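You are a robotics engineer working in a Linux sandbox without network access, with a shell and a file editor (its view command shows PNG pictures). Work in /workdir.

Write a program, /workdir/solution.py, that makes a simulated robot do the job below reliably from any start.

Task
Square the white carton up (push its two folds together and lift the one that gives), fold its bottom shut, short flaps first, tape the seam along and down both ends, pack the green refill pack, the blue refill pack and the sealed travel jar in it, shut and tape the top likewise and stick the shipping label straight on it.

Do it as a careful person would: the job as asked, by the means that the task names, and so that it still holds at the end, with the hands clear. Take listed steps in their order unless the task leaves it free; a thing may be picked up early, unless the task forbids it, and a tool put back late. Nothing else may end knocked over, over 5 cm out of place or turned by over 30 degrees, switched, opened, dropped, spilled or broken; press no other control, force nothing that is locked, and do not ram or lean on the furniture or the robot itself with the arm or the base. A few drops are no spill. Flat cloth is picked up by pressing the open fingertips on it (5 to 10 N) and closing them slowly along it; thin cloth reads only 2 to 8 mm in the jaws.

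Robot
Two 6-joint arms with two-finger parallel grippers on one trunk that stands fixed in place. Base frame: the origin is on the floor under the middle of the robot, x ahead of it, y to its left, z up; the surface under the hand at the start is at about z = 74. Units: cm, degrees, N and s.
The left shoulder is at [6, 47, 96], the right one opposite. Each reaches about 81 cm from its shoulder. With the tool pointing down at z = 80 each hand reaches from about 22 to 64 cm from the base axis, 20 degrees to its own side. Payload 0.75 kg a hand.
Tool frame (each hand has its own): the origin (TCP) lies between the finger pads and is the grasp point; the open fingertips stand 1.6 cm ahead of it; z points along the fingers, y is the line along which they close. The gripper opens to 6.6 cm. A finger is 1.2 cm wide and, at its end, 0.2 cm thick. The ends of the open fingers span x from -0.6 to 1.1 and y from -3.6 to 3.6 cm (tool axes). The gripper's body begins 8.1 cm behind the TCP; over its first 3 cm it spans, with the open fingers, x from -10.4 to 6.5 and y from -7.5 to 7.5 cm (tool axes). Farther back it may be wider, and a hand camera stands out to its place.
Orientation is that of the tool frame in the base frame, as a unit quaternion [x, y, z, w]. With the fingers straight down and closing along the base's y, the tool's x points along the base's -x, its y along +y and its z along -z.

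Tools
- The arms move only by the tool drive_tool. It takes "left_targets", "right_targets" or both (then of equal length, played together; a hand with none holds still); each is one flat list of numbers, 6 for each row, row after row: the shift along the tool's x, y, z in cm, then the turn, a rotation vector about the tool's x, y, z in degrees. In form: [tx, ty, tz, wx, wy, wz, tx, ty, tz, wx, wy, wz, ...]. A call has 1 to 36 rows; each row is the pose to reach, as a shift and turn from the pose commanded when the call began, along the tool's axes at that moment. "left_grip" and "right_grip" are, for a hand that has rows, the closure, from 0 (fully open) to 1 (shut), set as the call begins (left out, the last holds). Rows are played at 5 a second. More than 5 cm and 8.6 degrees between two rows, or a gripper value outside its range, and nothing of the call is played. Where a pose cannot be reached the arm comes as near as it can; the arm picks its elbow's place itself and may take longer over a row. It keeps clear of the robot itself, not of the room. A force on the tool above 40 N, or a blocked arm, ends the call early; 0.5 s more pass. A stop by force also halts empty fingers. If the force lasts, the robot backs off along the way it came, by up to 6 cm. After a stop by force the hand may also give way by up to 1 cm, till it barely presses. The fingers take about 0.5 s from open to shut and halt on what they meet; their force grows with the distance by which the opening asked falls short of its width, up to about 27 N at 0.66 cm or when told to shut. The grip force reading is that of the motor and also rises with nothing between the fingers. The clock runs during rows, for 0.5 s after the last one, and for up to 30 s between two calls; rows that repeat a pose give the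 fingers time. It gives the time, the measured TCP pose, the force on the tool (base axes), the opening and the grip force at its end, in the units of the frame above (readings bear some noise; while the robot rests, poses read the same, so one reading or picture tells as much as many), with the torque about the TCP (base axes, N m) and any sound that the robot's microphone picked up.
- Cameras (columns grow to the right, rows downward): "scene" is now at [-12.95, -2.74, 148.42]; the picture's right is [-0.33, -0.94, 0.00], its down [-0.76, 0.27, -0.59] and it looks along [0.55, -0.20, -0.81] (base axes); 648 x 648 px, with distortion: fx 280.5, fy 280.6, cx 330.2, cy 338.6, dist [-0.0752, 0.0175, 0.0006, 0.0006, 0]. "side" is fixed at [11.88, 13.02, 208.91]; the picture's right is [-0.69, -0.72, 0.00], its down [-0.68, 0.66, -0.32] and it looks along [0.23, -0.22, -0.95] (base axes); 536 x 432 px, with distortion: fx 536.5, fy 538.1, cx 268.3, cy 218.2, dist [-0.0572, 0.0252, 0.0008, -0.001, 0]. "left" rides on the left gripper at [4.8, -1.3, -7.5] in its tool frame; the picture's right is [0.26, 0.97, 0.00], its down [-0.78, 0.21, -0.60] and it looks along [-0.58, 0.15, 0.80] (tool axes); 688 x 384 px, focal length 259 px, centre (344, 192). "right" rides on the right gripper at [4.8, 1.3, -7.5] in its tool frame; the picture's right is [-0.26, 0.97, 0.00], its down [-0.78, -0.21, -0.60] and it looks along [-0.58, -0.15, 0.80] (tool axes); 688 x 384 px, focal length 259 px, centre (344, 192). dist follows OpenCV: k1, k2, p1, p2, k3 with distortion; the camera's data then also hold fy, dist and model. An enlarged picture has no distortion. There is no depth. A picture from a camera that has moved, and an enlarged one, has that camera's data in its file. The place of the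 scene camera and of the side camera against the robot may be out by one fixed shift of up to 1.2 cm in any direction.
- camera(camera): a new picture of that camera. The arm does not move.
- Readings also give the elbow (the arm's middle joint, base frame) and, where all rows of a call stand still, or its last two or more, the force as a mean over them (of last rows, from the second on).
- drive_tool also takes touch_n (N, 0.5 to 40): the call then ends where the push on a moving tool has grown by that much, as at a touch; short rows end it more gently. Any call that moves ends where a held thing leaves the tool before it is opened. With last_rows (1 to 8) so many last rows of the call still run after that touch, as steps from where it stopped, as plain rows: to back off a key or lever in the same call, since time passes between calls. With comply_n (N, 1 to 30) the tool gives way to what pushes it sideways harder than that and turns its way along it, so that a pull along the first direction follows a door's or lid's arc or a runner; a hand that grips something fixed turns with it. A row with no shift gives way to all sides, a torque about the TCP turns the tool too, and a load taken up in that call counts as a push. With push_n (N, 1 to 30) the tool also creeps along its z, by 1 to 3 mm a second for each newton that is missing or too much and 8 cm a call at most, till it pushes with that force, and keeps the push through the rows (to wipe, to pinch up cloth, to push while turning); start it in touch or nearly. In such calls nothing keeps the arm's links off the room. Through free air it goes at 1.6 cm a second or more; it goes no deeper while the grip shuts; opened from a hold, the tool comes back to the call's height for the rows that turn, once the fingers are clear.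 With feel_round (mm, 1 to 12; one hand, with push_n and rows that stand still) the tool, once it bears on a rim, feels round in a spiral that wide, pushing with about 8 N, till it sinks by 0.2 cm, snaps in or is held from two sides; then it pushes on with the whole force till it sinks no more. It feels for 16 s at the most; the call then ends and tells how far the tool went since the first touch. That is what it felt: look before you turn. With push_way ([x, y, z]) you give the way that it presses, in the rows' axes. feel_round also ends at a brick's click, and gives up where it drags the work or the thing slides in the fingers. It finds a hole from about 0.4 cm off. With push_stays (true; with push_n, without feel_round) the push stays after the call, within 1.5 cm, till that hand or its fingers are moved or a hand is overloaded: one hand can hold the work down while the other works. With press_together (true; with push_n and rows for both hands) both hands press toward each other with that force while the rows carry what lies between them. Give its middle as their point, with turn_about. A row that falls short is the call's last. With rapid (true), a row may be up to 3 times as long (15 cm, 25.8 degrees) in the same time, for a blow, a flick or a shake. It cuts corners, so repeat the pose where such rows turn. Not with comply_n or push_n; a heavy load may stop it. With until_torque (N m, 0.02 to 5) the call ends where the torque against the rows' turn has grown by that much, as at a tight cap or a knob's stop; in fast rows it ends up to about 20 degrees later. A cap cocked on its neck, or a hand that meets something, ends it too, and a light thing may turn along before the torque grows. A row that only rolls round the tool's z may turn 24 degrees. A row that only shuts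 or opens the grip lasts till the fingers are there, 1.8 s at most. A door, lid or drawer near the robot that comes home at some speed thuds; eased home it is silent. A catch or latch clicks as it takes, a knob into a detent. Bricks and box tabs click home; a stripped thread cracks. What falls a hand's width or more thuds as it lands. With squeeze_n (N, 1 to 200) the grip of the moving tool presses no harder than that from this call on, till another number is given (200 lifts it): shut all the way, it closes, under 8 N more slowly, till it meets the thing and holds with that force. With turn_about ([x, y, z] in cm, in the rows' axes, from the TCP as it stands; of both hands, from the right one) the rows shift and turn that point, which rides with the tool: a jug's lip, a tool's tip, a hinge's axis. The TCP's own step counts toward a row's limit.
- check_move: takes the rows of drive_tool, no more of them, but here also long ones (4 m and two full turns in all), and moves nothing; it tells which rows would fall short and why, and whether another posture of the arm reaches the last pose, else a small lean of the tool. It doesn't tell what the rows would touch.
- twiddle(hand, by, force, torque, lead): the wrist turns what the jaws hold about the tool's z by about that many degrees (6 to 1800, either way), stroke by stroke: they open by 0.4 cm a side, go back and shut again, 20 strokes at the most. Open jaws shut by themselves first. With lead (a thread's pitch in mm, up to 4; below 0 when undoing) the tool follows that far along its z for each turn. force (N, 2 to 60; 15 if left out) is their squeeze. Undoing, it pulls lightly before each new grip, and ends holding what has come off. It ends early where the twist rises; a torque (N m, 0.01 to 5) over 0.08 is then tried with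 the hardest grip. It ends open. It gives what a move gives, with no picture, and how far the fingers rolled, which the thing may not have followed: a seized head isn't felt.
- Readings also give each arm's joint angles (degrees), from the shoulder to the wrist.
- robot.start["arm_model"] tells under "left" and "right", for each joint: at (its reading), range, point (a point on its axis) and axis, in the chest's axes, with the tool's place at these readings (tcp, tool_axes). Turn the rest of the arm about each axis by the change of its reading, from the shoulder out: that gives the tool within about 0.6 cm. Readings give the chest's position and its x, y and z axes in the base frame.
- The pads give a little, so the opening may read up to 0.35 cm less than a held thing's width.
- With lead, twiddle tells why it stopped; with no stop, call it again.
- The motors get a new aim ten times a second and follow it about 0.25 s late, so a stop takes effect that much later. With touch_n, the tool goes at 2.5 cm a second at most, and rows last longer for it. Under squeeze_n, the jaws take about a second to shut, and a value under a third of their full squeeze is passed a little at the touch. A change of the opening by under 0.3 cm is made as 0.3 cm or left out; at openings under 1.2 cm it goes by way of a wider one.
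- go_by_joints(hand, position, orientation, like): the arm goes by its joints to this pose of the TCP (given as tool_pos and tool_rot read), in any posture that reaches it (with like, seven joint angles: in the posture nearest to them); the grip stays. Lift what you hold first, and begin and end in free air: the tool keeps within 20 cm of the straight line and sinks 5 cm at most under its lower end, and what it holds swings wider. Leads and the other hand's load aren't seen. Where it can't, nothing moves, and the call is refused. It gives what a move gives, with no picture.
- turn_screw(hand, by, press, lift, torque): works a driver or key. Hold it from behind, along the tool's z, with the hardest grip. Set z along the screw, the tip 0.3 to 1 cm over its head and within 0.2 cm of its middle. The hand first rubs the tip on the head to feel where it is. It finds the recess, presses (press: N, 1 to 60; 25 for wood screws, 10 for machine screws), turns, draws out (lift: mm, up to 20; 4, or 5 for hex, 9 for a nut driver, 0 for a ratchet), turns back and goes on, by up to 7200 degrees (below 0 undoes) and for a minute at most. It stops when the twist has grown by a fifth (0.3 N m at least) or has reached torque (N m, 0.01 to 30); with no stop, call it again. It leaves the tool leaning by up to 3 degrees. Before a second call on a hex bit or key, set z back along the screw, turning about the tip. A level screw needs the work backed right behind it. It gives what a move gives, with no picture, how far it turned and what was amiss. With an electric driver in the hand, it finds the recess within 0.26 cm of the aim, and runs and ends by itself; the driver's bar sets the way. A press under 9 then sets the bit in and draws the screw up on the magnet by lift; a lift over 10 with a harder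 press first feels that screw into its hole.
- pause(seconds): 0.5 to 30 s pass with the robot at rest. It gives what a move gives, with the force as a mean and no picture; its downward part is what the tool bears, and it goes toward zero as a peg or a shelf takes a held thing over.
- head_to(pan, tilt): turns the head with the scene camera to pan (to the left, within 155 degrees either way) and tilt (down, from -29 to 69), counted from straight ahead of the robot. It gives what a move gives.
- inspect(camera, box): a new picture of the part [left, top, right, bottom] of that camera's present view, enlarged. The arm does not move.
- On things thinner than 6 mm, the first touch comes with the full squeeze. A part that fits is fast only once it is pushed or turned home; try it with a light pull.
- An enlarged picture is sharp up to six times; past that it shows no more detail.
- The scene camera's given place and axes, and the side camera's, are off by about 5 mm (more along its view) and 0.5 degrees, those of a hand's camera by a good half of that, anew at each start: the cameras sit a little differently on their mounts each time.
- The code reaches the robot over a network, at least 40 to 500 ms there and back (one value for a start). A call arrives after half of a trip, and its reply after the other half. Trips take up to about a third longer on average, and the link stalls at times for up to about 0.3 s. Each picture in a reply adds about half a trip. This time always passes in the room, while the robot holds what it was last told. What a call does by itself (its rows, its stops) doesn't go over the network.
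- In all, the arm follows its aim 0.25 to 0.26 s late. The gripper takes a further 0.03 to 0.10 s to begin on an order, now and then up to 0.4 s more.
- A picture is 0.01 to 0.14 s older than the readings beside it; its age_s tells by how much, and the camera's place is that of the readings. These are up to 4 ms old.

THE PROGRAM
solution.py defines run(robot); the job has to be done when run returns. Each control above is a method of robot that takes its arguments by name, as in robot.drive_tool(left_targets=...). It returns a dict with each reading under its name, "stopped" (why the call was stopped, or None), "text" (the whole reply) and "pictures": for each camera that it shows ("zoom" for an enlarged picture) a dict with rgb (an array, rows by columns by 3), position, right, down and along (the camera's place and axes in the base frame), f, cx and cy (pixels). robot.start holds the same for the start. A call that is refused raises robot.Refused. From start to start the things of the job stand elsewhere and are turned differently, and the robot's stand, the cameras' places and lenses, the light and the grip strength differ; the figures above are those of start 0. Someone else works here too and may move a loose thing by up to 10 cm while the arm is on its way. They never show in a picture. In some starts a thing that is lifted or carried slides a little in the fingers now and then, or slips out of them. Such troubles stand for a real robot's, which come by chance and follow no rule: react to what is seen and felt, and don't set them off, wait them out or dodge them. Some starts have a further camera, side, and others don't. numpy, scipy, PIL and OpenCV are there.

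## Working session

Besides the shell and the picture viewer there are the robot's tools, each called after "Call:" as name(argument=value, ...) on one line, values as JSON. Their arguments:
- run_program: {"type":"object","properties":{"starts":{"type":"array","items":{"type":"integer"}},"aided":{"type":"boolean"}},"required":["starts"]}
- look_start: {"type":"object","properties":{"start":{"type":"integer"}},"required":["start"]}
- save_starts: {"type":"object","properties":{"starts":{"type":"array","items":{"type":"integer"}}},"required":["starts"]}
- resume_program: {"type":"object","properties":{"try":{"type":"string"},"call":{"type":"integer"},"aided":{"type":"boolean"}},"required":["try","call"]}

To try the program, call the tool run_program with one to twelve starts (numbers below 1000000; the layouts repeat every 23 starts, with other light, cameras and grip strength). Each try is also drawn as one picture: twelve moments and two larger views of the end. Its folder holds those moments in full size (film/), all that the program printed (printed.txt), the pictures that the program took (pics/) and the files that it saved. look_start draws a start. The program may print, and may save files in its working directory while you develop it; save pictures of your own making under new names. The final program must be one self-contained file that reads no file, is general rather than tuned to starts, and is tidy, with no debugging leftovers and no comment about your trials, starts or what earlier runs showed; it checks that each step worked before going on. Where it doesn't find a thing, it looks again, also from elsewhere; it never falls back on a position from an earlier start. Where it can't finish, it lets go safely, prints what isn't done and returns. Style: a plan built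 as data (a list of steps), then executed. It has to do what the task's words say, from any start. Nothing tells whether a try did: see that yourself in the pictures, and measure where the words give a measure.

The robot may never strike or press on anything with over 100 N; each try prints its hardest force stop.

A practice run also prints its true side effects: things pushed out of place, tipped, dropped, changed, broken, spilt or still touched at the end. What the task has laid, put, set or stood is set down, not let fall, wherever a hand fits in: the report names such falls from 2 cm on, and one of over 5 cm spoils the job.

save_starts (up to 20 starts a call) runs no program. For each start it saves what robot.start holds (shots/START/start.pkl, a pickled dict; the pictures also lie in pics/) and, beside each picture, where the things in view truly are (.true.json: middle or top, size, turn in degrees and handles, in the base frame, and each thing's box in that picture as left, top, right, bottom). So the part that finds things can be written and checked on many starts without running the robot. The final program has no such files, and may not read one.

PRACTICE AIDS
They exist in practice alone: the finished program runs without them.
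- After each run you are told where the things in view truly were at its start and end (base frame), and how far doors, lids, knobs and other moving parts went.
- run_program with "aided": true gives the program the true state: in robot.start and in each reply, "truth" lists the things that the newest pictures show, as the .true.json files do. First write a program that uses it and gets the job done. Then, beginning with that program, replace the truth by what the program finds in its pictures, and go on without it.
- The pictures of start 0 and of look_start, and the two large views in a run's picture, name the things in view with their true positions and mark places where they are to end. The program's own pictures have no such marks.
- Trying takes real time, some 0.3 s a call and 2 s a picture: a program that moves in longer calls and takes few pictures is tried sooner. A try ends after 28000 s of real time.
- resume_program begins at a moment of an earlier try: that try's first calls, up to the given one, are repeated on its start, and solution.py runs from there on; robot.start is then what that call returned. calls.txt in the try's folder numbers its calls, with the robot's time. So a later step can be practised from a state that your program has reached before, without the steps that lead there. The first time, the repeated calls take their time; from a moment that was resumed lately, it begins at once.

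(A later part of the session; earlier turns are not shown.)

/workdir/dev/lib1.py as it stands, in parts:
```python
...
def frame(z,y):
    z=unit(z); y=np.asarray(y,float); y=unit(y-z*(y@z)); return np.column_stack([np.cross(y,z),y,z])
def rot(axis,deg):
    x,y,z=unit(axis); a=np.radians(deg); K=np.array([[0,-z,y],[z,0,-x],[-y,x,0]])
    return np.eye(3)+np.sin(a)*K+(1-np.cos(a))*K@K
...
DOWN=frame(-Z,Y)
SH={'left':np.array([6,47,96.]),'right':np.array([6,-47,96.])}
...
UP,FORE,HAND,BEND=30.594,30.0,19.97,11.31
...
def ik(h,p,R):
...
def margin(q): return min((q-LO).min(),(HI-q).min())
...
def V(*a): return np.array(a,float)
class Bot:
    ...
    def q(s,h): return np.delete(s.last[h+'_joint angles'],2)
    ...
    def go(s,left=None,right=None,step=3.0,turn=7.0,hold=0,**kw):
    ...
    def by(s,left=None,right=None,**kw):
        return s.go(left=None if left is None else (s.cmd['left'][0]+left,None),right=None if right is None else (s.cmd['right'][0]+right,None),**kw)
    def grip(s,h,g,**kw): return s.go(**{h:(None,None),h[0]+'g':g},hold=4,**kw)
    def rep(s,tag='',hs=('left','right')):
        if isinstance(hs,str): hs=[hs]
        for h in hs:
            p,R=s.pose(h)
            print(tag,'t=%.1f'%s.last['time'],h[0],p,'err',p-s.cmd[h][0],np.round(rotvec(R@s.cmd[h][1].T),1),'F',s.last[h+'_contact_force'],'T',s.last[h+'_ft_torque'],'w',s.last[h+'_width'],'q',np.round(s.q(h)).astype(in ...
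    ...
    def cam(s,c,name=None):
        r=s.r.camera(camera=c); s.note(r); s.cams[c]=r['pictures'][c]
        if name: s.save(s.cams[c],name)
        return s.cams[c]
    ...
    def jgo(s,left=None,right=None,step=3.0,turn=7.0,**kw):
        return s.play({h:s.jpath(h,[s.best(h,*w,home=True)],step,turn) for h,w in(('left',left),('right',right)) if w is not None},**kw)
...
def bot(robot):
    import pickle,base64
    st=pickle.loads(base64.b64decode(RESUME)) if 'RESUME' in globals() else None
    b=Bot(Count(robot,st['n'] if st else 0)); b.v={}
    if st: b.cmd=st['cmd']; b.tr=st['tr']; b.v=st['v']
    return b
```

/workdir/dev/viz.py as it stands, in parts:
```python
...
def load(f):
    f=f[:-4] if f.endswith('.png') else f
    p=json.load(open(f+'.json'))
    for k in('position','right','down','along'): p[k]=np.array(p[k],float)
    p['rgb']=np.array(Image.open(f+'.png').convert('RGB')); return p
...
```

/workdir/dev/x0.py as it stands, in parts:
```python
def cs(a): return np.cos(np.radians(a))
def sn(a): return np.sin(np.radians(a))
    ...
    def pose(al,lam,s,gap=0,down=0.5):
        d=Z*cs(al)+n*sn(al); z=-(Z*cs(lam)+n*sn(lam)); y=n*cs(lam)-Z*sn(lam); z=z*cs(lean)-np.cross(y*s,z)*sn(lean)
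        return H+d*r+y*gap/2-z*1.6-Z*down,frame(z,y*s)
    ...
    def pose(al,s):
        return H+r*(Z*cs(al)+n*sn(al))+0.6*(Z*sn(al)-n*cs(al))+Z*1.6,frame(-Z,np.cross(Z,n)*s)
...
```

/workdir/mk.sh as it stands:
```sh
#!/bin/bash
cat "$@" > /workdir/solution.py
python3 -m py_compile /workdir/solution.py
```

```bash
cd /workdir; for n in 12 13 14 15 16 17 18 19; do echo "#### e$n"; cat dev/e$n.py; done; ls runs/031_start16 runs/036_start16; cat runs/031_start16/printed.txt | cut -c1-230 | head -60
```

```text
#### e12
def run(robot):
    b=bot(robot); sync(b,'left'); sync(b,'right')
    drag(b,V(35,-5,74),-95)
    b.mark('dragged')
    def pose(h,tip,tilt,mode,u):
        v=np.cross(Z,u); s=1 if h=='left' else -1
        z=-Z*cs(tilt)+s*u*sn(tilt)
        R=frame(z,v*s) if mode=='v' else frame(z,np.cross(z,-v))
        return np.array(tip)-1.6*z+(3.3*R[:,1] if mode=='p' else 0),R
    def ang(tag):
        b.cam('side'); t=b.tr['left wall']; c=b.tr['white carton']
        print(tag,t['now'],c['centre'],c['yaw'],c['tilt'],'Fr',b.last['right_contact_force'],'Fl',b.last['left_contact_force'],'err',b.pose('right')[0]-b.cmd['right'][0]); return t['now']
    C,u,v=flatframe(b)
    L=lambda p:pose('left',p,35,'v',u); Rr=lambda p:pose('right',p,18,'p',u)
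    b.jgo(left=L(C-u*13+Z*12),right=Rr(C+u*27.5+Z*12),lg=0,rg=0)
    b.go(left=L(C-u*13+Z*2),right=Rr(C+u*27.5+Z*2),step=2)
    touch(b,'left',-Z,4); touch(b,'right',-Z,4); b.rep('table')
    zl=b.pose('left')[0][2]-L(V(0,0,0))[0][2]-74; zr=b.pose('right')[0][2]-Rr(V(0,0,0))[0][2]-74
    b.go(left=L(C-u*11+Z*(zl-0.5)),right=Rr(C+u*24.5+Z*(zr-0.3)),step=0.5); ang('touch')
    b.mark('touch',C=C,u=u,v=v,zl=zl,zr=zr)
    for d,z in ((24,0),(23.5,3),(23,6),(22,6),(21,6),(20,6),(19,6),(18,6)):
        b.go(right=Rr(C+u*d+Z*(zr+z)),step=0.5); a=ang('%.1f %.1f'%(d,z))
        if a>4 or b.last['stopped']: break
    b.zoom('scene',C+u*5,22,'end')
#### e13
def run(robot):
    b=bot(robot)
    def pose(h,tip,tilt,mode,u):
        v=np.cross(Z,u); s=1 if h=='left' else -1
        z=-Z*cs(tilt)+s*u*sn(tilt)
        R=frame(z,v*s) if mode=='v' else frame(z,np.cross(z,-v))
        return np.array(tip)-1.6*z,R
    def ang(tag):
        b.cam('side'); t=b.tr['left wall']; c=b.tr['white carton']
        print(tag,t['now'],c['centre'],c['yaw'],c['tilt'],'Fr',b.last['right_contact_force'],'err',b.pose('right')[0]-b.cmd['right'][0]); return t['now']
    for name,(tl,ml,gl,dl),(tr,mr,gr,dr),seq in VARS:
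        C,u,v=flatframe(b)
        L=lambda p:pose('left',p,tl,ml,u); Rr=lambda p:pose('right',p,tr,mr,u)
        b.jgo(left=L(C-u*13+Z*8),right=Rr(C+u*28+Z*8),lg=gl,rg=gr)
        b.go(left=L(C-u*13+Z*2),right=Rr(C+u*28+Z*2),step=2)
        touch(b,'left',-Z,4); touch(b,'right',-Z,4)
        zl=b.pose('left')[0][2]-L(V(0,0,0))[0][2]-74; zr=b.pose('right')[0][2]-Rr(V(0,0,0))[0][2]-74
        print(name,zl,zr)
        b.go(left=L(C-u*11.3+Z*(zl+dl)),right=Rr(C+u*27+Z*(zr+dr)),step=0.5)
        b.go(right=Rr(C+u*25+Z*(zr+dr)),step=0.5); ang('touch')
        b.zoom('scene',C-u*11,4,name+'l'); b.zoom('scene',C+u*26,4,name+'r')
        a=0
        for d,z in seq:
            b.go(right=Rr(C+u*d+Z*(zr+dr+z)),step=0.7); a=ang('%s %.1f %.1f'%(name,d,z))
            if a>4 or b.last['stopped']: break
        b.zoom('scene',C+u*5,22,name)
        if a>4: break
        b.go(right=[Rr(C+u*25+Z*(zr+dr+0.5)),Rr(C+u*28+Z*1.5)],step=1); b.by(left=Z*6-u*2,right=Z*6); sync(b,'left'); sync(b,'right')
S1=((24,0),(23,0),(22,0),(22,3),(21,5))
VARS=[('E',(40,'p',1,-0.3),(35,'p',1,0.9),S1),('F',(40,'p',1,-0.3),(35,'p',1,0.6),S1),('G',(40,'p',1,-0.3),(35,'v',1,-0.3),S1)]
#### e14
def run(robot):
    b=bot(robot); b.cam('scene')
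    C,u,v=flatframe(b); zr=1.37; u0=rot(Z,-84)@X
    rh=lambda p,t=35:tip('right',p,t,'v',u0)
    b.cmd['right']=(b.pose('right')[0]-V(0.74,-3.19,-0.7),rh(C)[1])
    def look(n):
        b.zoom('scene',C+u*0+Z*6,24,n); b.cam('side'); b.angles()
    p=b.pose('right')[0]+1.6*b.pose('right')[1][:,2]; fold=C+u*(11+15*cs(17))+Z*(0.35+15*sn(17)); off=p-fold; print('off',off@u,off@v,off[2])
    off=off-v*(off@v)
    def arc(th,r=15,push=0): return C+u*(11+r*cs(th)-push)+Z*(r*sn(th)+0.35)+off
    for ths in ([25,32,40],[50,60,70],[80,88]):
        b.go(right=[rh(arc(th,14.8,1.5)) for th in ths],step=0.7); b.rep('arc','right'); look('a%d'%ths[-1])
    b.mark('a88',C=C,u=u,v=v,off=off)
    b.go(right=rh(arc(90,13.5,1)),step=0.4); look('a90')
    b.by(left=-u*14+Z*2); look('leftoff')
    for ths in ([95,105],[115,125],[135]):
        b.go(right=[rh(arc(th,14,1)) for th in ths],step=0.7); b.rep('arc','right'); look('a%d'%ths[-1])
    b.go(right=[rh(arc(th,15.5)) for th in (120,100)],step=0.7); b.by(right=u*4+Z*5); look('free')
    b.r.pause(seconds=10); look('later'); b.mark('end')
#### e15
def run(robot):
    b=bot(robot); b.cam('scene')
    C,u,v,off=[b.v[k] for k in('C','u','v','off')]; u0=rot(Z,-84)@X
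    rh=lambda p,t=35:tip('right',p,t,'v',u0)
    lh=lambda p,t=45:tip('left',p,t,'p',u0)
    def look(n):
        b.zoom('scene',C+u*0+Z*6,24,n); b.cam('side'); b.angles()
    def arc(th,r=15,push=0): return C+u*(11+r*cs(th)-push)+Z*(r*sn(th)+0.35)+off
    b.go(right=rh(arc(90,13.5,1)),step=0.4)
    b.by(left=-u*5+Z*3); b.by(left=Z*17)
    C,u,v=flatframe(b)
    b.go(left=lh(C+u*1+Z*19)); b.go(left=lh(C+u*1+Z*15.2),step=1)
    p0=b.cmd['left'][0]; b.rep('t','left')
    for i in range(4): b.by(left=-Z*0.6,step=0.5); b.rep('t','left')
    b.by(right=u*5+Z*4); b.by(right=u*8+Z*8); look('rightoff'); b.rep('t','left')
    for th in (100,110,120): b.go(left=(p0+u*15*cs(th)+Z*(15*sn(th)-15-2.0),None),step=0.7)
    look('a120'); b.rep('t','left')
    for th in (130,140,147):
        b.go(left=(p0+u*15*cs(120)+Z*(15*sn(th)-15-1),None),step=0.7); look('a%d'%th); b.rep('t','left')
    b.go(left=[(p0+u*(15*cs(120)+(15*cs(th)-15*cs(147)))+Z*(15*sn(th)-15),None) for th in (135,120,105,90)],step=1); b.by(left=Z*5)
    look('free'); b.r.pause(seconds=10); look('later'); b.mark('end')
#### e16
def run(robot):
    b=bot(robot); b.cam('scene')
    C,u,v,off=[b.v[k] for k in('C','u','v','off')]; u0=rot(Z,-84)@X
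    rh=lambda p,t=35:tip('right',p,t,'v',u0)
    lh=lambda p,t=45:tip('left',p,t,'p',u0)
    def look(n): b.zoom('scene',C+u*0+Z*10,26,n); return boxframe(b)
    def arc(th,r=15,push=0): return C+u*(11+r*cs(th)-push)+Z*(r*sn(th)+0.35)+off
    b.go(right=rh(arc(90,13.5,1)),step=0.4)
    b.by(left=-u*5+Z*3); b.by(left=Z*17); sync(b,'left')
    C,u,v=flatframe(b)
    b.go(left=lh(C+u*1+Z*19)); b.go(left=lh(C+u*1+Z*13.5),step=1); p0=b.cmd['left'][0]; b.rep('t','left')
    b.by(right=Z*4,step=1); b.by(right=u*12+Z*8); sync(b,'right'); boxframe(b)
    b.go(left=[(p0-u*3,None),(p0-u*6-Z*1.5,None),(p0-u*7-Z*3.8,None)],step=0.7); look('over'); b.rep('t','left')
    b.go(left=[(p0-u*3,None),(p0+Z*6,None)],step=1); M,u,v=look('free'); b.r.pause(seconds=10); boxframe(b)
    b.mark('square')
    P=M-v*3; T=20
    def both(P,d,roll): return dict(left=lat('left',P-u*d,u,T,roll),right=lat('right',P+u*d,u,T,roll))
    b.by(left=-u*12); b.jgo(**both(P+Z*10,18,0)); b.go(**both(P,15,0)); b.rep('pre')
    b.go(**both(P,9.5,0),step=0.7); b.rep('pinch'); look('pinch')
    E=M+v*13.5-Z*7.5
    for A in ((10,20,30),(45,60),(75,90)):
        W=[both(E+rot(u,-a)@(P-E)+Z*1.0-v*15*a/90,9.5,-a) for a in A]
        b.go(left=[w['left'] for w in W],right=[w['right'] for w in W],step=1.5,turn=6); b.rep('turn'); look('t%d'%A[-1])
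    b.by(left=-Z*1.5,right=-Z*1.5,step=0.5); b.by(left=-u*6,right=u*6,step=0.7); look('stand'); b.mark('stand')
#### e17
def run(robot):
    b=bot(robot); b.cam('scene')
    M,u,v=boxframe(b)
    M1=V(37,-19,87.5)
    def look(n): b.zoom('scene',(M+M1)/2+Z*4,30,n); return boxframe(b)
    b.by(left=-u*22+Z*5)
    G=M-v*11.3+Z*7.4; a=rot(Z,20)@v; R=rot(np.cross(Z,a),12)@frame(a,-Z)
    b.jgo(right=(G-R[:,2]*7+Z*10,R),rg=0.2); b.go(right=(G-R[:,2]*7,R)); b.go(right=(G,R),step=1.5,hold=1); b.grip('right',1); b.rep('g','right'); look('grip')
    def pose(f,a,up):
        Q=rot(Z,-16*f)@rot(u,-a); return (M+(M1-M)*f+Z*up+Q@(G-M),Q@R)
    for f,a,up in((0.1,20,5),(0.4,45,7),(0.8,70,6),(1,90,5),(1,105,5)):
        b.go(right=pose(f,a,up),step=1.5,turn=5,hold=3); look('p%d'%a)
    b.mark('hang',G=G,R=R,u=u,v=v,M=M,M1=M1)
    for up in(2,0,-1):
        b.go(right=pose(1,100,up),step=1); b.rep('d','right'); look('z%d'%up)
    b.grip('right',0.3); b.by(right=Z*8); look('stand'); b.mark('stand')
#### e18
def run(robot):
    b=bot(robot)
    b.jgo(left=(V(30,45,105),DOWN))
    R=frame(X,-Z); b.jgo(right=(V(40,-20,100),R))
    first=True
    for z in (82,90,100,110,120):
        out=[]
        for y in (-20,-15,-10,-5,0):
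            path=[(V(40,y,z),R)]+[(V(x,y,z),R) for x in np.arange(38,13,-1.)]
            r=robot.check_move(right_targets=b.rows('right',path))
            if first: print(r.keys(), r['text'][:900]); first=False
            import re
            m=re.search(r'rows? (\d+)',r['text'])
            out.append((y,path[int(m.group(1))-1][0][0]-20,'body' in r['text']) if m else (y,None))
        print(z,[tuple(float(a) if a is not None else a for a in o) for o in out])
#### e19
def run(robot):
    b=bot(robot); b.cam('scene')
    M,u,v=boxframe(b,True)
    M1=V(36,-7,87.5)
    def look(n): b.zoom('scene',(M+M1)/2+Z*4,30,n); return boxframe(b)
    b.by(left=-u*22+Z*5)
    G=M-v*11.3+Z*7.4; a=rot(Z,25)@v; R=rot(np.cross(Z,a),15)@frame(a,-Z)
    b.jgo(right=(G-R[:,2]*5+Z*10,R),rg=0.2); b.go(right=(G-R[:,2]*5,R)); b.go(right=(G,R),step=1.5,hold=1); b.grip('right',1); b.rep('g','right')
    def pose(f,a,up):
        Q=rot(Z,-6*f)@rot(u,-a); return (M+(M1-M)*f+Z*up+Q@(G-M),Q@R)
    b.go(right=pose(0,0,12),step=1.5,hold=2); look('up'); b.rep('g','right')
    b.go(right=[pose(0.5,45,10),pose(1,85,7)],step=1.5,turn=5,hold=2); m,_,w=look('p'); b.rep('g','right')
    a=85+np.degrees(np.arcsin(w[0])); b.go(right=pose(1,a,7),turn=3,hold=2); m,_,w=look('p'); b.rep('g','right')
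    b.by(right=-Z*(m[2]-87.5+0.5),step=0.7); look('down'); b.rep('d','right')
    b.grip('right',0.3); b.by(right=Z*8); M,u,v=look('stand'); b.mark('stand')
    w=np.cross(Z,u); H=M+Z*5.6
    def fl(h,al,r=5.5,t=None):
        s=-1 if h=='left' else 1
        p=H+s*u*(10.6-r*sn(al)+0.5*cs(al))+Z*(r*cs(al)+0.5*sn(al))
        return tip(h,p,np.interp(al,[0,90,135],[35,25,8]),'p',u)
    def both(al,**k): return dict(left=fl('left',al,**k),right=fl('right',al,**k))
    W=both(-30); b.jgo(left=(W['left'][0]+Z*6,W['left'][1]),right=(W['right'][0]+Z*6,W['right'][1]),lg=1,rg=1); b.go(**W)
    for A in((-15,0,15,30),(45,60),(75,90),(105,120),(135,145)):
        W=[both(x) for x in A]; b.go(left=[x['left'] for x in W],right=[x['right'] for x in W],step=1); b.rep('f'); look('f%d'%A[-1])
    b.by(left=Z*14,right=Z*14,step=1.5); look('free'); b.mark('short')
runs/031_start16:
calls.txt
film
film.png
mark_square.pkl
mark_stand.pkl
pics
printed.txt
solution.py
v01_over.json
v01_over.png
v02_free.json
v02_free.png
v03_pinch.json
v03_pinch.png
v04_t30.json
v04_t30.png
v05_t60.json
v05_t60.png
v06_t90.json
v06_t90.png
v07_stand.json
v07_stand.png

runs/036_start16:
calls.txt
film
film.png
mark_stand.pkl
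pics
printed.txt
solution.py
v01_up.json
v01_up.png
v02_p.json
v02_p.png
v03_p.json
v03_p.png
v04_down.json
v04_down.png
v05_stand.json
v05_stand.png
v06_f30.json
v06_f30.png
v07_f60.json
v07_f60.png
v08_f90.json
v08_f90.png
v09_f120.json
v09_f120.png
v10_f145.json
v10_f145.png
t t=154.2 l [38.41 -1.63 90.76] err [ 0.32 -0.56  2.13] [-2.1 -0.4  0.8] F [1.0, 0.5, 18.4] T [-0.03, 0.21, -0.24] w 0.0 q [48 29 91 55 31 13]
    box [38.05 -0.7  81.85] u [ 0.1  -0.99 -0.  ] yaw -84 v [ 0.99  0.1  -0.  ] {'bbf': 0, 'btf': 0, 'bw': 86, 'fbf': 0, 'ftf': 0, 'lbf': 0, 'ltf': 0, 'lw': 94, 'rbf': 0, 'rtf': 0, 'rw': 94}
    box [37.25  3.5  79.65] u [ 0.1  -0.99  0.  ] yaw -84 v [ 0.99  0.1  -0.  ] {'bbf': 0, 'btf': 0, 'bw': 45, 'ftf': 0, 'lbf': 0, 'ltf': 0, 'lw': 135, 'rbf': 0, 'rtf': 0, 'rw': 135}
t t=162.2 l [37.38  4.78 86.57] err [ 0.03 -1.11  1.74] [-2.1 -0.2  0.3] F [3.6, -3.8, 17.9] T [-0.21, 0.26, -0.3] w 0.0 q [ 43  26 106  75  30 -13]
    box [38.   -2.95 81.85] u [ 0.11 -0.99  0.  ] yaw -84 v [ 0.99  0.11 -0.  ] {'bbf': 0, 'btf': 0, 'bw': 94, 'fbf': 0, 'ftf': 0, 'lbf': 0, 'ltf': 0, 'lw': 86, 'rbf': 0, 'rtf': 0, 'rw': 86}
    box [38.   -2.95 81.85] u [ 0.11 -0.99 -0.  ] yaw -84 v [ 0.99  0.11 -0.  ] {'bbf': 0, 'btf': 0, 'bw': 94, 'fbf': 0, 'ftf': 0, 'lbf': 0, 'ltf': 0, 'lw': 86, 'rbf': 0, 'rtf': 0, 'rw': 86}
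MARK square 150
pre t=185.4 l [32.9  13.49 81.96] err [-0.3   0.37 -0.44] [0.8 0.8 0.2] F [-3.5, 2.8, 4.9] T [0.29, -0.01, -0.03] w 0.0 q [  31   33  132  121   60 -166]
pre t=185.4 r [ 36.28 -19.9   82.13] err [-0.56 -0.22 -0.27] [-0.4  1.   0.2] F [-5.6, -1.2, 4.8] T [0.19, 0.08, 0.21] w 0.0 q [  15   36  122   89   68 -155]
pinch t=187.7 l [34.03  8.55 81.76] err [ 0.23  0.9  -0.64] [0.9 0.7 1. ] F [-4.8, 5.6, 6.1] T [-0.09, -0.02, -0.12] w 0.0 q [  38   35  125  127   56 -162]
pinch t=187.7 r [ 36.07 -14.97  81.77] err [-0.16 -0.75 -0.63] [-0.9  0.9 -0.4] F [-6.5, -4.8, 4.8] T [0.06, 0.0, 0.25] w 0.0 q [  23   37  120   96   64 -154]
    box [38.15 -4.3  84.3 ] u [ 0.07 -0.96  0.27] yaw -86 v [ 1.    0.07 -0.01] {'bbf': 0, 'bw': 128, 'fbf': 0, 'ftf': 0, 'lbf': 0, 'ltf': 0, 'lw': 52, 'rbf': 1, 'rtf': 0, 'rw': 52}
turn t=190.9 l [34.3   8.15 88.98] err [-0.46  0.39 -1.66] [1.6 1.6 0.1] F [-0.6, 1.7, -7.9] T [-0.21, 0.04, -0.03] w 0.0 q [  38   22  124  116   49 -116]
turn t=190.9 r [ 36.72 -14.42  88.98] err [-0.47 -0.31 -1.66] [-1.2  1.9 -0.1] F [-0.8, -0.5, -8.6] T [-0.08, -0.05, -0.21] w 0.0 q [  23   26  119   90   64 -109]
    box [40.4 -3.7 88.7] u [ 0.2  -0.95  0.24] yaw -78 v [ 0.91  0.09 -0.4 ] {'bbf': 0, 'bw': 127, 'fbf': 0, 'ftf': 0, 'lbf': 0, 'ltf': 0, 'lw': 53, 'rbf': 1, 'rtf': 0, 'rw': 53}
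turn t=193.7 l [38.37  8.62 92.35] err [-0.15  0.44 -1.59] [1.4 1.7 0.4] F [-2.3, 2.3, -4.1] T [0.04, 0.05, 0.1] w 0.0 q [ 33  21 117 105  48 -74]
turn t=193.7 r [ 40.72 -14.09  92.9 ] err [-0.23 -0.4  -1.04] [-1.   1.2 -0.2] F [-7.4, -3.2, -1.3] T [-0.04, -0.07, -0.27] w 0.0 q [ 21  25 109  84  65 -68]
    box [44.6  -3.25 90.2 ] u [ 0.29 -0.94  0.17] yaw -73 v [ 0.74  0.1  -0.66] {'bbf': 0, 'bw': 128, 'fbf': 0, 'ftf': 0, 'lbf': 0, 'ltf': 0, 'lw': 52, 'rbf': 1, 'rtf': 0, 'rw': 52}
turn t=196.6 l [42.55  8.92 91.84] err [-0.2   0.27 -0.56] [0.5 0.5 0.2] F [-8.2, 4.1, 5.1] T [0.15, -0.03, 0.22] w 0.0 q [ 29  26 109 101  51 -42]
turn t=196.6 r [ 45.07 -13.73  91.6 ] err [-0.11 -0.51 -0.8 ] [-0.6  0.3 -0.1] F [-10.7, -5.1, 3.0] T [-0.15, -0.22, -0.16] w 0.0 q [ 20  32  99  82  67 -36]
    box [48.45 -2.9  88.15] u [ 0.36 -0.93  0.  ] yaw -69 v [ 0.56  0.22 -0.8 ] {'bbf': 0, 'bw': 133, 'fbf': 0, 'ftf': 3, 'lbf': 0, 'ltf': 0, 'lw': 47, 'rbf': 2, 'rtf': 0, 'rw': 47}
    box [43.15 -0.15 81.45] u [ 0.53 -0.85  0.  ] yaw -58 v [ 0.85  0.53 -0.  ] {'bbf': -1, 'btf': 0, 'bw': 110, 'ftf': 1, 'lbf': 0, 'ltf': 0, 'lw': 70, 'rbf': 1, 'rtf': 0, 'rw': 70}
MARK stand 179
```

```bash
cd /workdir; for n in 33 37 50; do echo "#### e$n"; cat dev/e$n.py; done; cat dev/lay.py
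```

```text
#### e33
def run(robot):
    b=bot(robot); b.cam('scene')
    K=Box(b); H,n=hinge(b,'right bottom flap'); H=H-n*0.17
    def clampR(d,m):
        R=frame(-Z,n*m); return H-R[:,0]*2.5+Z*(d+1.6),R
    m=max((1,-1),key=lambda m:feasible(b,'right',[clampR(0,m)])); print('clampR',[(m,feasible(b,'right',[clampR(0,m)]),-clampR(0,m)[1][:,0]) for m in(1,-1)])
    b.jgo(left=K.E(-1,18,5,8,4.6),right=clampR(10,m),lg=G(4.6),rg=G(5)); b.go(right=clampR(-1.0,m),step=1.5,hold=1); b.grip('right',1,squeeze_n=200); b.rep('clampR','right'); K.look()
    # square frame hung on the held wall
    p,R=b.cmd['right']; Q=rot(Z,-102-np.degrees(np.arctan2(-n[1],-n[0]))); u=Q@-n; O=V(34,-16,K.O[2]); p1=O+u*11+Q@(p-H); p1[2]=p[2]
    b.go(right=[(p+Z*1.5,R),(p1+Z*1.5,Q@R),(p1,Q@R)],step=1,turn=3,hold=1); K.see(); b.mark('held')
    arc=lambda al,r=4.5:(10.83-r*sn(al),-0.45+r*cs(al))
    b.go(left=K.E(-1,14,5,5,4.6)); b.go(left=[K.E(-1,arc(al)[0],5,arc(al)[1],4.6) for al in(0,25,50,70,90)]+[K.E(-1,6.5,5,-1.7,4.6)],step=1,hold=1); K.look('lsweep'); b.rep('lsweep')
    b.grip('left',1,squeeze_n=200); K.look(); b.grip('right',G(4)); b.by(right=Z*10); b.rep('clamp','left'); K.see('clamp'); b.mark('clamp')
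    g=3.0
    def path(m):
        F=lambda *a,**k:K.fork(*a,m=m,**k)
        A=[F(16,2,10,g,0),F(14,2,4.5,g,0)]+[F(arc(al)[0]+0.5,2,arc(al)[1],g,0) for al in(0,25,50,70,90)]+[F(6.8,2,-1,g,0)]
        Bq=[F(6.8,2.2,-1.1,g,10),F(6.8,2.5,-1.1,g,22),F(6.8,3.0,-1.1,g,36)]
        C=[F(6.8,r*sn(t),r*cs(t),g,l,outer=True) for r,t,l in((2.5,38,30),(4.5,42,25),(5,60,22))]
        D=[F(6.8,r*sn(t),r*cs(t),g,l,outer=True) for r,t,l in((5,75,12),(5,90,3))]+[F(6.8,5,-1.2,g,0,outer=True)]
        return A,Bq,C,D
    m=max((1,-1),key=lambda m:feasible(b,'right',sum(path(m),[]))); print('fork',[(m,feasible(b,'right',sum(path(m),[]))) for m in(1,-1)])
    A,Bq,C,D=path(m)
    b.jgo(right=A[0],rg=G(g)); b.go(right=A[1:],step=1,hold=1); K.look('sweep'); b.rep('sweep'); b.mark('sweep')
    b.go(right=Bq,step=1,turn=4,hold=1); K.look('roll'); b.rep('roll')
    b.go(right=C,step=0.7,turn=4,hold=1); K.look('c'); b.rep('c','right')
    b.go(right=D,step=0.7,turn=4,hold=1); K.look('d'); b.rep('d','right'); b.mark('far')
#### e37
def run(robot):
    b=bot(robot); b.cam('scene')
    K=Box(b); K.O=V(33.1,-15.25,93.65); K.u=rot(Z,-93)@X; K.w=np.cross(Z,K.u)
    def both(L,**kw): b.go(left=[EP(K,-1,a,r*sn(l),r*cs(l),l) for a,r,l in L],right=[EP(K,1,a,r*sn(l),r*cs(l),l) for a,r,l in L],hold=1,**kw)
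    both([(7.6,3.5,72)],step=0.7,turn=4); K.look(); b.rep('72')
    b.grip('right',G(2)); b.go(right=EP(K,1,14,5,5,65),step=1.5); K.see('rel')
    T=lambda a,s,h:EP(K,1,a,s,h,0,el=45)
    b.go(right=T(13,0,8),rg=1); b.go(right=T(5,-1,6))
    b.go(right=[T(5,5*sn(t),5*cs(t)+.5) for t in(15,40,60,80)]+[T(5,5,-1.2)],step=1,hold=1); K.look('far'); b.rep('far')
    b.grip('left',G(2)); p,R=b.cmd['left']; b.go(left=(p-R[:,2]*8,R),step=1.5); K.see('rel2'); b.mark('far')
    u,w=K.u,K.w
    zz=rot(Z,-25)@w*cs(38)-Z*sn(38)
    N=lambda c,d,a=-2:tipat(K.B(a,c,d),zz,rot(Z,-25)@-u)
    b.go(left=(K.B(-14,-8,9),b.cmd['left'][1]),lg=1); b.jgo(left=N(-8,7))
    b.go(left=[N(-7.33+5.8*sn(t),5.8*cs(t)+.5) for t in(15,40,60,75)]+[N(0,1),N(1.5,0.5),N(1.5,-1.2)],step=1,hold=1); b.rep('across','left')
    K.look('both'); b.by(right=Z*10); K.look('held'); b.mark('held')
#### e50
def run(robot):
    b=bot(robot); b.cam('scene')
    K=Box(b); arc=lambda al,r=5:(10.83-r*sn(al)+.4*cs(al),-0.45+r*cs(al)+.4*sn(al))
    for e in(1,-1):
        c=-2.5; m=-e
        P=lambda a,h,gap=6.6:SP(K,e,a,h,90,m,c,gap)
        A=[P(13,12),P(13,5)]+[P(*arc(al)) for al in(0,25,50,70,90)] if e>0 else [P(6,12),P(6,4)]
        C=A+[P(6,-2.7)]; D=P(10.83-.9,-2.7,1.3)
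        print(e,'%.0f'%feasible(b,'right',C+[D]),'mount',-D[1][:,0])
        b.jgo(right=C[0],rg=0); b.go(right=C[1:],step=1,hold=1); K.look('down'); b.rep('down','right')
        b.go(right=D,rg=G(1.3),step=0.9,hold=3); K.look('crease'); b.rep('crease','right')
        b.go(right=C[-1],rg=0,step=0.9); b.go(right=P(6,12),step=2); K.see('after')
        if e>0:
            b.grip('left',G(4)); p,R=b.cmd['left']; b.go(left=(p-R[:,2]*16,R),step=1.5); K.see()
    b.mark('creased')
import json,glob,pickle,numpy as np,cv2
def truth(s):
    T={}
    for f in sorted(glob.glob(f'/workdir/shots/{s}/pics/*true.json')):
        d=json.load(open(f)); L=[v for v in d.values() if isinstance(v,list)][0]
        for t in L:
            n=t['name']
            if n=='refill pack': n+=str(t['centre'][:2])
            T[n]=t
    return T
def rect(c,sz,yaw):
    a=np.radians(yaw); u=np.array([np.cos(a),np.sin(a)]); v=np.array([-u[1],u[0]])
    return np.array([np.array(c[:2])+u*i*sz[0]/2+v*j*sz[1]/2 for i,j in((1,1),(1,-1),(-1,-1),(-1,1))])
if __name__=='__main__':
    S=3.0; ims=[]
    for s in range(23):
        T=truth(s); im=np.full((int(65*S),int(125*S),3),255,np.uint8)
        px=lambda P:np.round(np.stack([(50-np.array(P)[...,1])*S,(80-np.array(P)[...,0])*S],-1)).astype(np.int32)
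        for x in range(20,80,10): cv2.line(im,tuple(px([x,50])),tuple(px([x,-75])),(230,230,230))
        for y in range(-70,50,10): cv2.line(im,tuple(px([15,y])),tuple(px([80,y])),(230,230,230) if y else (160,160,160))
        cv2.circle(im,tuple(px([6,47])),int(60*S),(255,180,180)); cv2.circle(im,tuple(px([6,47])),int(76*S),(255,180,180)); cv2.circle(im,tuple(px([6,-47])),int(60*S),(180,255,180))
        for n,t in T.items():
            if n=='white carton':
                a=np.radians(t['yaw']); u=np.array([np.cos(a),np.sin(a)])
                cv2.polylines(im,[px(rect(np.array(t['centre'][:2])+7.5*u,(37,27.5),t['yaw']))],True,(0,0,0))
            elif n.startswith('refill'): cv2.fillPoly(im,[px(rect(t['centre'],t['size'],t['yaw']))],(0,160,0))
            elif 'jar' in n: cv2.circle(im,tuple(px(t['centre'][:2])),int(2.8*S),(0,120,220),-1)
            elif 'feeder' in n: cv2.polylines(im,[px(rect(t['centre'],t['size'],t['yaw']))],True,(60,60,60),2)
            elif 'label' in n: cv2.polylines(im,[px(rect(t['centre'],t['size'],t['yaw']))],True,(200,0,200))
            elif 'gun' in n:
                a=np.radians(t['yaw']); u=np.array([np.cos(a),np.sin(a)]); v=np.array([-u[1],u[0]]); H=np.array(t['handles'][0][:2])
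                cv2.fillPoly(im,[px(rect(H,(12.8,2.3),t['yaw']))],(255,0,0)); cv2.circle(im,tuple(px(H+12.6*u+2.4*v)),int(5.4*S),(0,140,255),2); cv2.circle(im,tuple(px(H+23.15*u-3.8*v)),int(1.2*S),(0,0,0),-1)
            elif 'white' not in n: print(s,n,t.get('centre'),t.get('size'))
        cv2.putText(im,str(s),(3,14),0,0.5,(0,0,255),1); cv2.rectangle(im,(0,0),(im.shape[1]-1,im.shape[0]-1),(0,0,0)); ims.append(im)
    ims.append(ims[0]*0)
    cv2.imwrite('/workdir/tmp/m.png',np.vstack([np.hstack(ims[i:i+4]) for i in range(0,24,4)]))
```

```bash
cd /workdir; python3 dev/lay.py; cp tmp/m.png tmp/lay.png; ls shots/16 shots/16/pics; python3 - <<'P'
import json,glob
for f in sorted(glob.glob('/workdir/shots/16/pics/*scene*.json')):
    d=json.load(open(f))
    if 'things' in d:
        for t in d['things']: print(t)
    else: print(d)
P
```

```text
4 leaflet [69.8, -19.6, 87.3] [42.0, 19.3, 26.5]
10 leaflet [72.7, -18.5, 87.3] [42.0, 19.3, 26.5]
15 leaflet [77.8, -29.5, 87.3] [42.0, 19.3, 26.5]
shots/16:
pics
start.pkl

shots/16/pics:
000_left.json
000_left.png
000_left.true.json
000_right.json
000_right.png
000_right.true.json
000_scene.json
000_scene.png
000_scene.true.json
000_side.json
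000_side.png
000_side.true.json
{'position': [-11.74, 0.83, 149.45], 'right': [0.0918, -0.9958, 0.0], 'down': [-0.7314, -0.0674, -0.6786], 'along': [0.6757, 0.0623, -0.7345], 'f': 278.4, 'cx': 330.2, 'cy': 338.6, 'fy': 278.6, 'dist': [-0.0752, 0.0175, 0.0006, 0.0006, 0], 'model': 'radial', 'age_s': 0.114}
{'name': 'white carton', 'centre': [40.5, -11.3, 74.2], 'size': [22.0, 12.1, 0.4], 'yaw': -81.0, 'tilt': 0, 'foot_top_z': [74.0, 74.3]}
{'name': 'refill pack', 'centre': [32.1, 13.5, 76.0], 'size': [11.5, 5.2, 4.0], 'yaw': -77.0, 'tilt': 0, 'foot_top_z': [74.0, 78.0], 'box': [283, 379, 323, 404]}
{'name': 'white carton inside', 'top': [35.1, -12.2, 81.8], 'size': [20.8, 13.8], 'yaw': -81.0}
{'name': 'refill pack', 'centre': [44.0, 13.0, 76.0], 'size': [11.5, 5.2, 4.0], 'yaw': -51.0, 'tilt': 0, 'foot_top_z': [74.0, 78.0], 'box': [291, 345, 328, 378]}
{'name': 'sealed travel jar', 'centre': [36.9, 30.3, 79.1], 'size': [5.6, 5.6, 10.2], 'yaw': 163.0, 'tilt': 0, 'foot_top_z': [74.0, 84.2], 'box': [240, 351, 263, 384]}
{'name': 'shipping label', 'centre': [58.4, 15.1, 81.5], 'size': [7.6, 11.4, 0.0], 'yaw': -108.0, 'tilt': 0, 'foot_top_z': [81.4, 81.6], 'box': [293, 309, 315, 333]}
{'name': 'white carton left bottom flap', 'centre': [30.6, -9.3, 74.8], 'handles': [[28.0, -12.1, 74.9]], 'moves': 'turns', 'axis': [0.15, -0.99, 0.03], 'pivot': [34.4, -8.7, 74.8], 'now': 0.0, 'shut_open': [90.0, 0.0], 'box': [352, 391, 404, 418]}
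{'name': 'white carton front bottom flap', 'centre': [30.7, -12.8, 74.2], 'handles': [[27.2, -9.8, 74.2]], 'moves': 'turns', 'axis': [-0.15, 0.99, 0.0], 'pivot': [34.5, -12.2, 74.2], 'now': 0.0, 'shut_open': [90.0, 0.0], 'box': [352, 394, 427, 420]}
{'name': 'white carton left wall', 'centre': [40.0, -7.8, 74.8], 'moves': 'turns', 'axis': [-0.99, -0.15, 0.0], 'pivot': [41.1, -15.3, 74.9], 'now': 2.0, 'shut_open': [90.0, 0.0], 'box': [348, 362, 399, 395]}
{'name': 'white carton back bottom flap', 'centre': [33.0, -27.6, 75.1], 'handles': [[30.6, -31.6, 75.1]], 'moves': 'turns', 'axis': [0.15, -0.99, 0.0], 'pivot': [36.8, -27.1, 75.1], 'now': 0.0, 'shut_open': [90.0, 0.0], 'box': [400, 388, 476, 415]}
{'name': 'white carton back wall', 'centre': [42.8, -26.1, 75.1], 'moves': 'turns', 'axis': [-0.99, -0.15, 0.0], 'pivot': [44.5, -37.0, 74.9], 'now': 178.0, 'shut_open': [90.0, 0.0], 'box': [391, 358, 468, 393]}
{'name': 'white carton left top flap', 'centre': [49.3, -6.4, 74.8], 'handles': [[52.3, -5.9, 74.8]], 'moves': 'turns', 'axis': [-0.15, 0.99, -0.03], 'pivot': [45.6, -7.0, 74.8], 'now': 0.0, 'shut_open': [90.0, 0.0], 'box': [347, 346, 391, 365]}
{'name': 'white carton front top flap', 'centre': [50.3, -9.8, 74.2], 'handles': [[53.2, -9.3, 74.2]], 'moves': 'turns', 'axis': [0.15, -0.99, 0.0], 'pivot': [46.5, -10.4, 74.2], 'now': 0.0, 'shut_open': [90.0, 0.0]}
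{'name': 'white carton back top flap', 'centre': [52.6, -24.6, 75.1], 'handles': [[55.5, -24.1, 75.1]], 'moves': 'turns', 'axis': [-0.15, 0.99, 0.0], 'pivot': [48.8, -25.2, 75.1], 'now': 0.0, 'shut_open': [90.0, 0.0], 'box': [389, 342, 453, 361]}
```

View /workdir/tmp/lay.png

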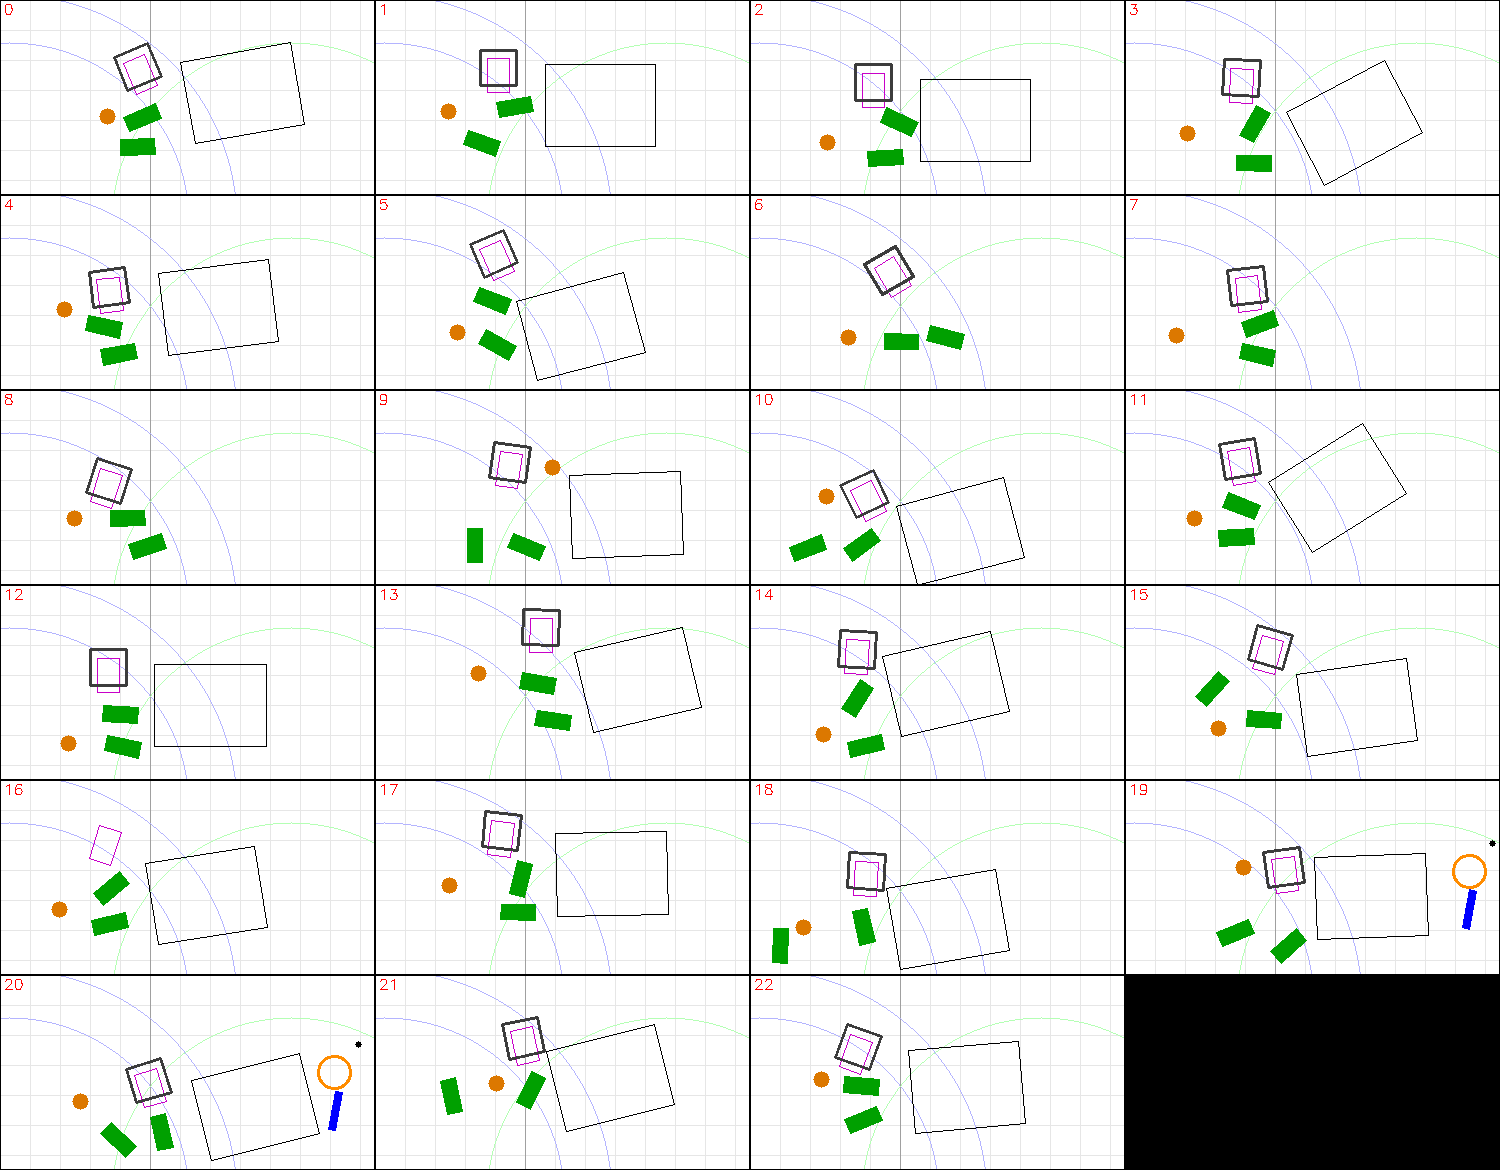

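View /workdir/start0/pics/000_scene.png

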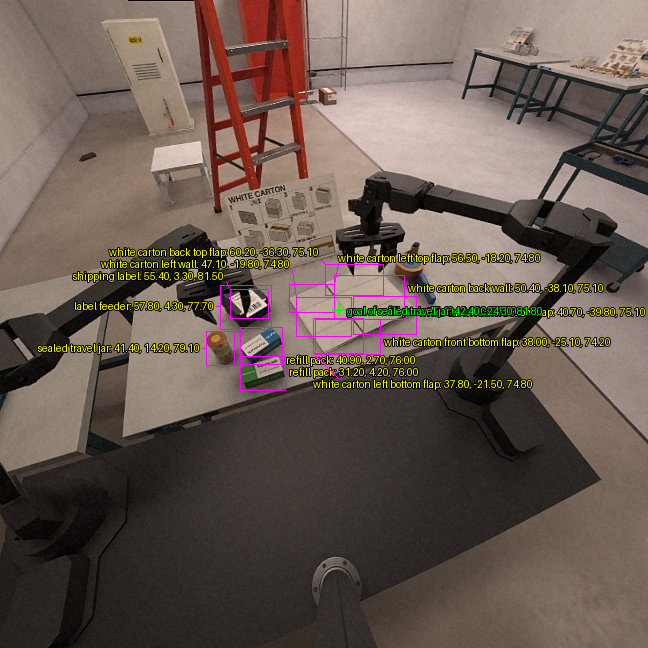

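```bash
cd /workdir; cat > dev/e51.py <<'E'
def run(robot):
    import pickle
    b=bot(robot); b.cam('scene')
    def packs(): 
        T={}
        for c in('scene','left'):
            for t in robot.camera(camera=c)['truth']:
                if t['name']=='refill pack': T[tuple(t['centre'])]=t
        return list(T.values())
    t=min(packs(),key=lambda t:t['centre'][0]); c=np.array(t['centre']); a=rot(Z,t['yaw'])@X
    if a[1]>0: a=-a
    R=frame(-Z,np.cross(Z,a)); P=c+Z*0.5
    b.jgo(right=(V(25,-55,110),DOWN))
    b.jgo(left=(P+Z*14,R),lg=0); b.go(left=(P,R),step=2,hold=1); b.grip('left',1); b.rep('g','left'); out=[]
    def rec():
        b.go(left=(None,None),hold=2); p,R=b.pose('left'); T=packs()
        if T:
            t=min(T,key=lambda t:np.linalg.norm(t['centre']-p))
            if np.linalg.norm(t['centre']-p)<5: out.append((p,R,b.q('left'),t,b.cmd['left'],b.last['left_contact_force']))
    rec(); b.by(left=Z*18); rec()
    rng=np.random.default_rng(0); n=0
    while n<32:
        p=V(rng.uniform(28,48),rng.uniform(-12,25),rng.uniform(97,106)); el=rng.choice([90,65,40]); az=rng.uniform(-110,10)
        z=rot(Z,az)@X*cs(el)-Z*sn(el); R=frame(z,np.cross(Z,rot(Z,az)@X))@rot(Z,rng.choice([0,90,-90]))
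        c=[k for k in ik('left',p,R) if margin(k)>8 and k[4]>15]
        if not c or np.linalg.norm(p-R[:,2]*HAND-SH['left'])>57: continue
        b.jgo(left=(p,R),step=4.5,turn=8); rec(); n+=1
    pickle.dump(out,open('pose.pkl','wb')); print(len(out))
E
./mk.sh dev/lib1.py dev/x0.py dev/e51.py
```

```text
(no output)
```

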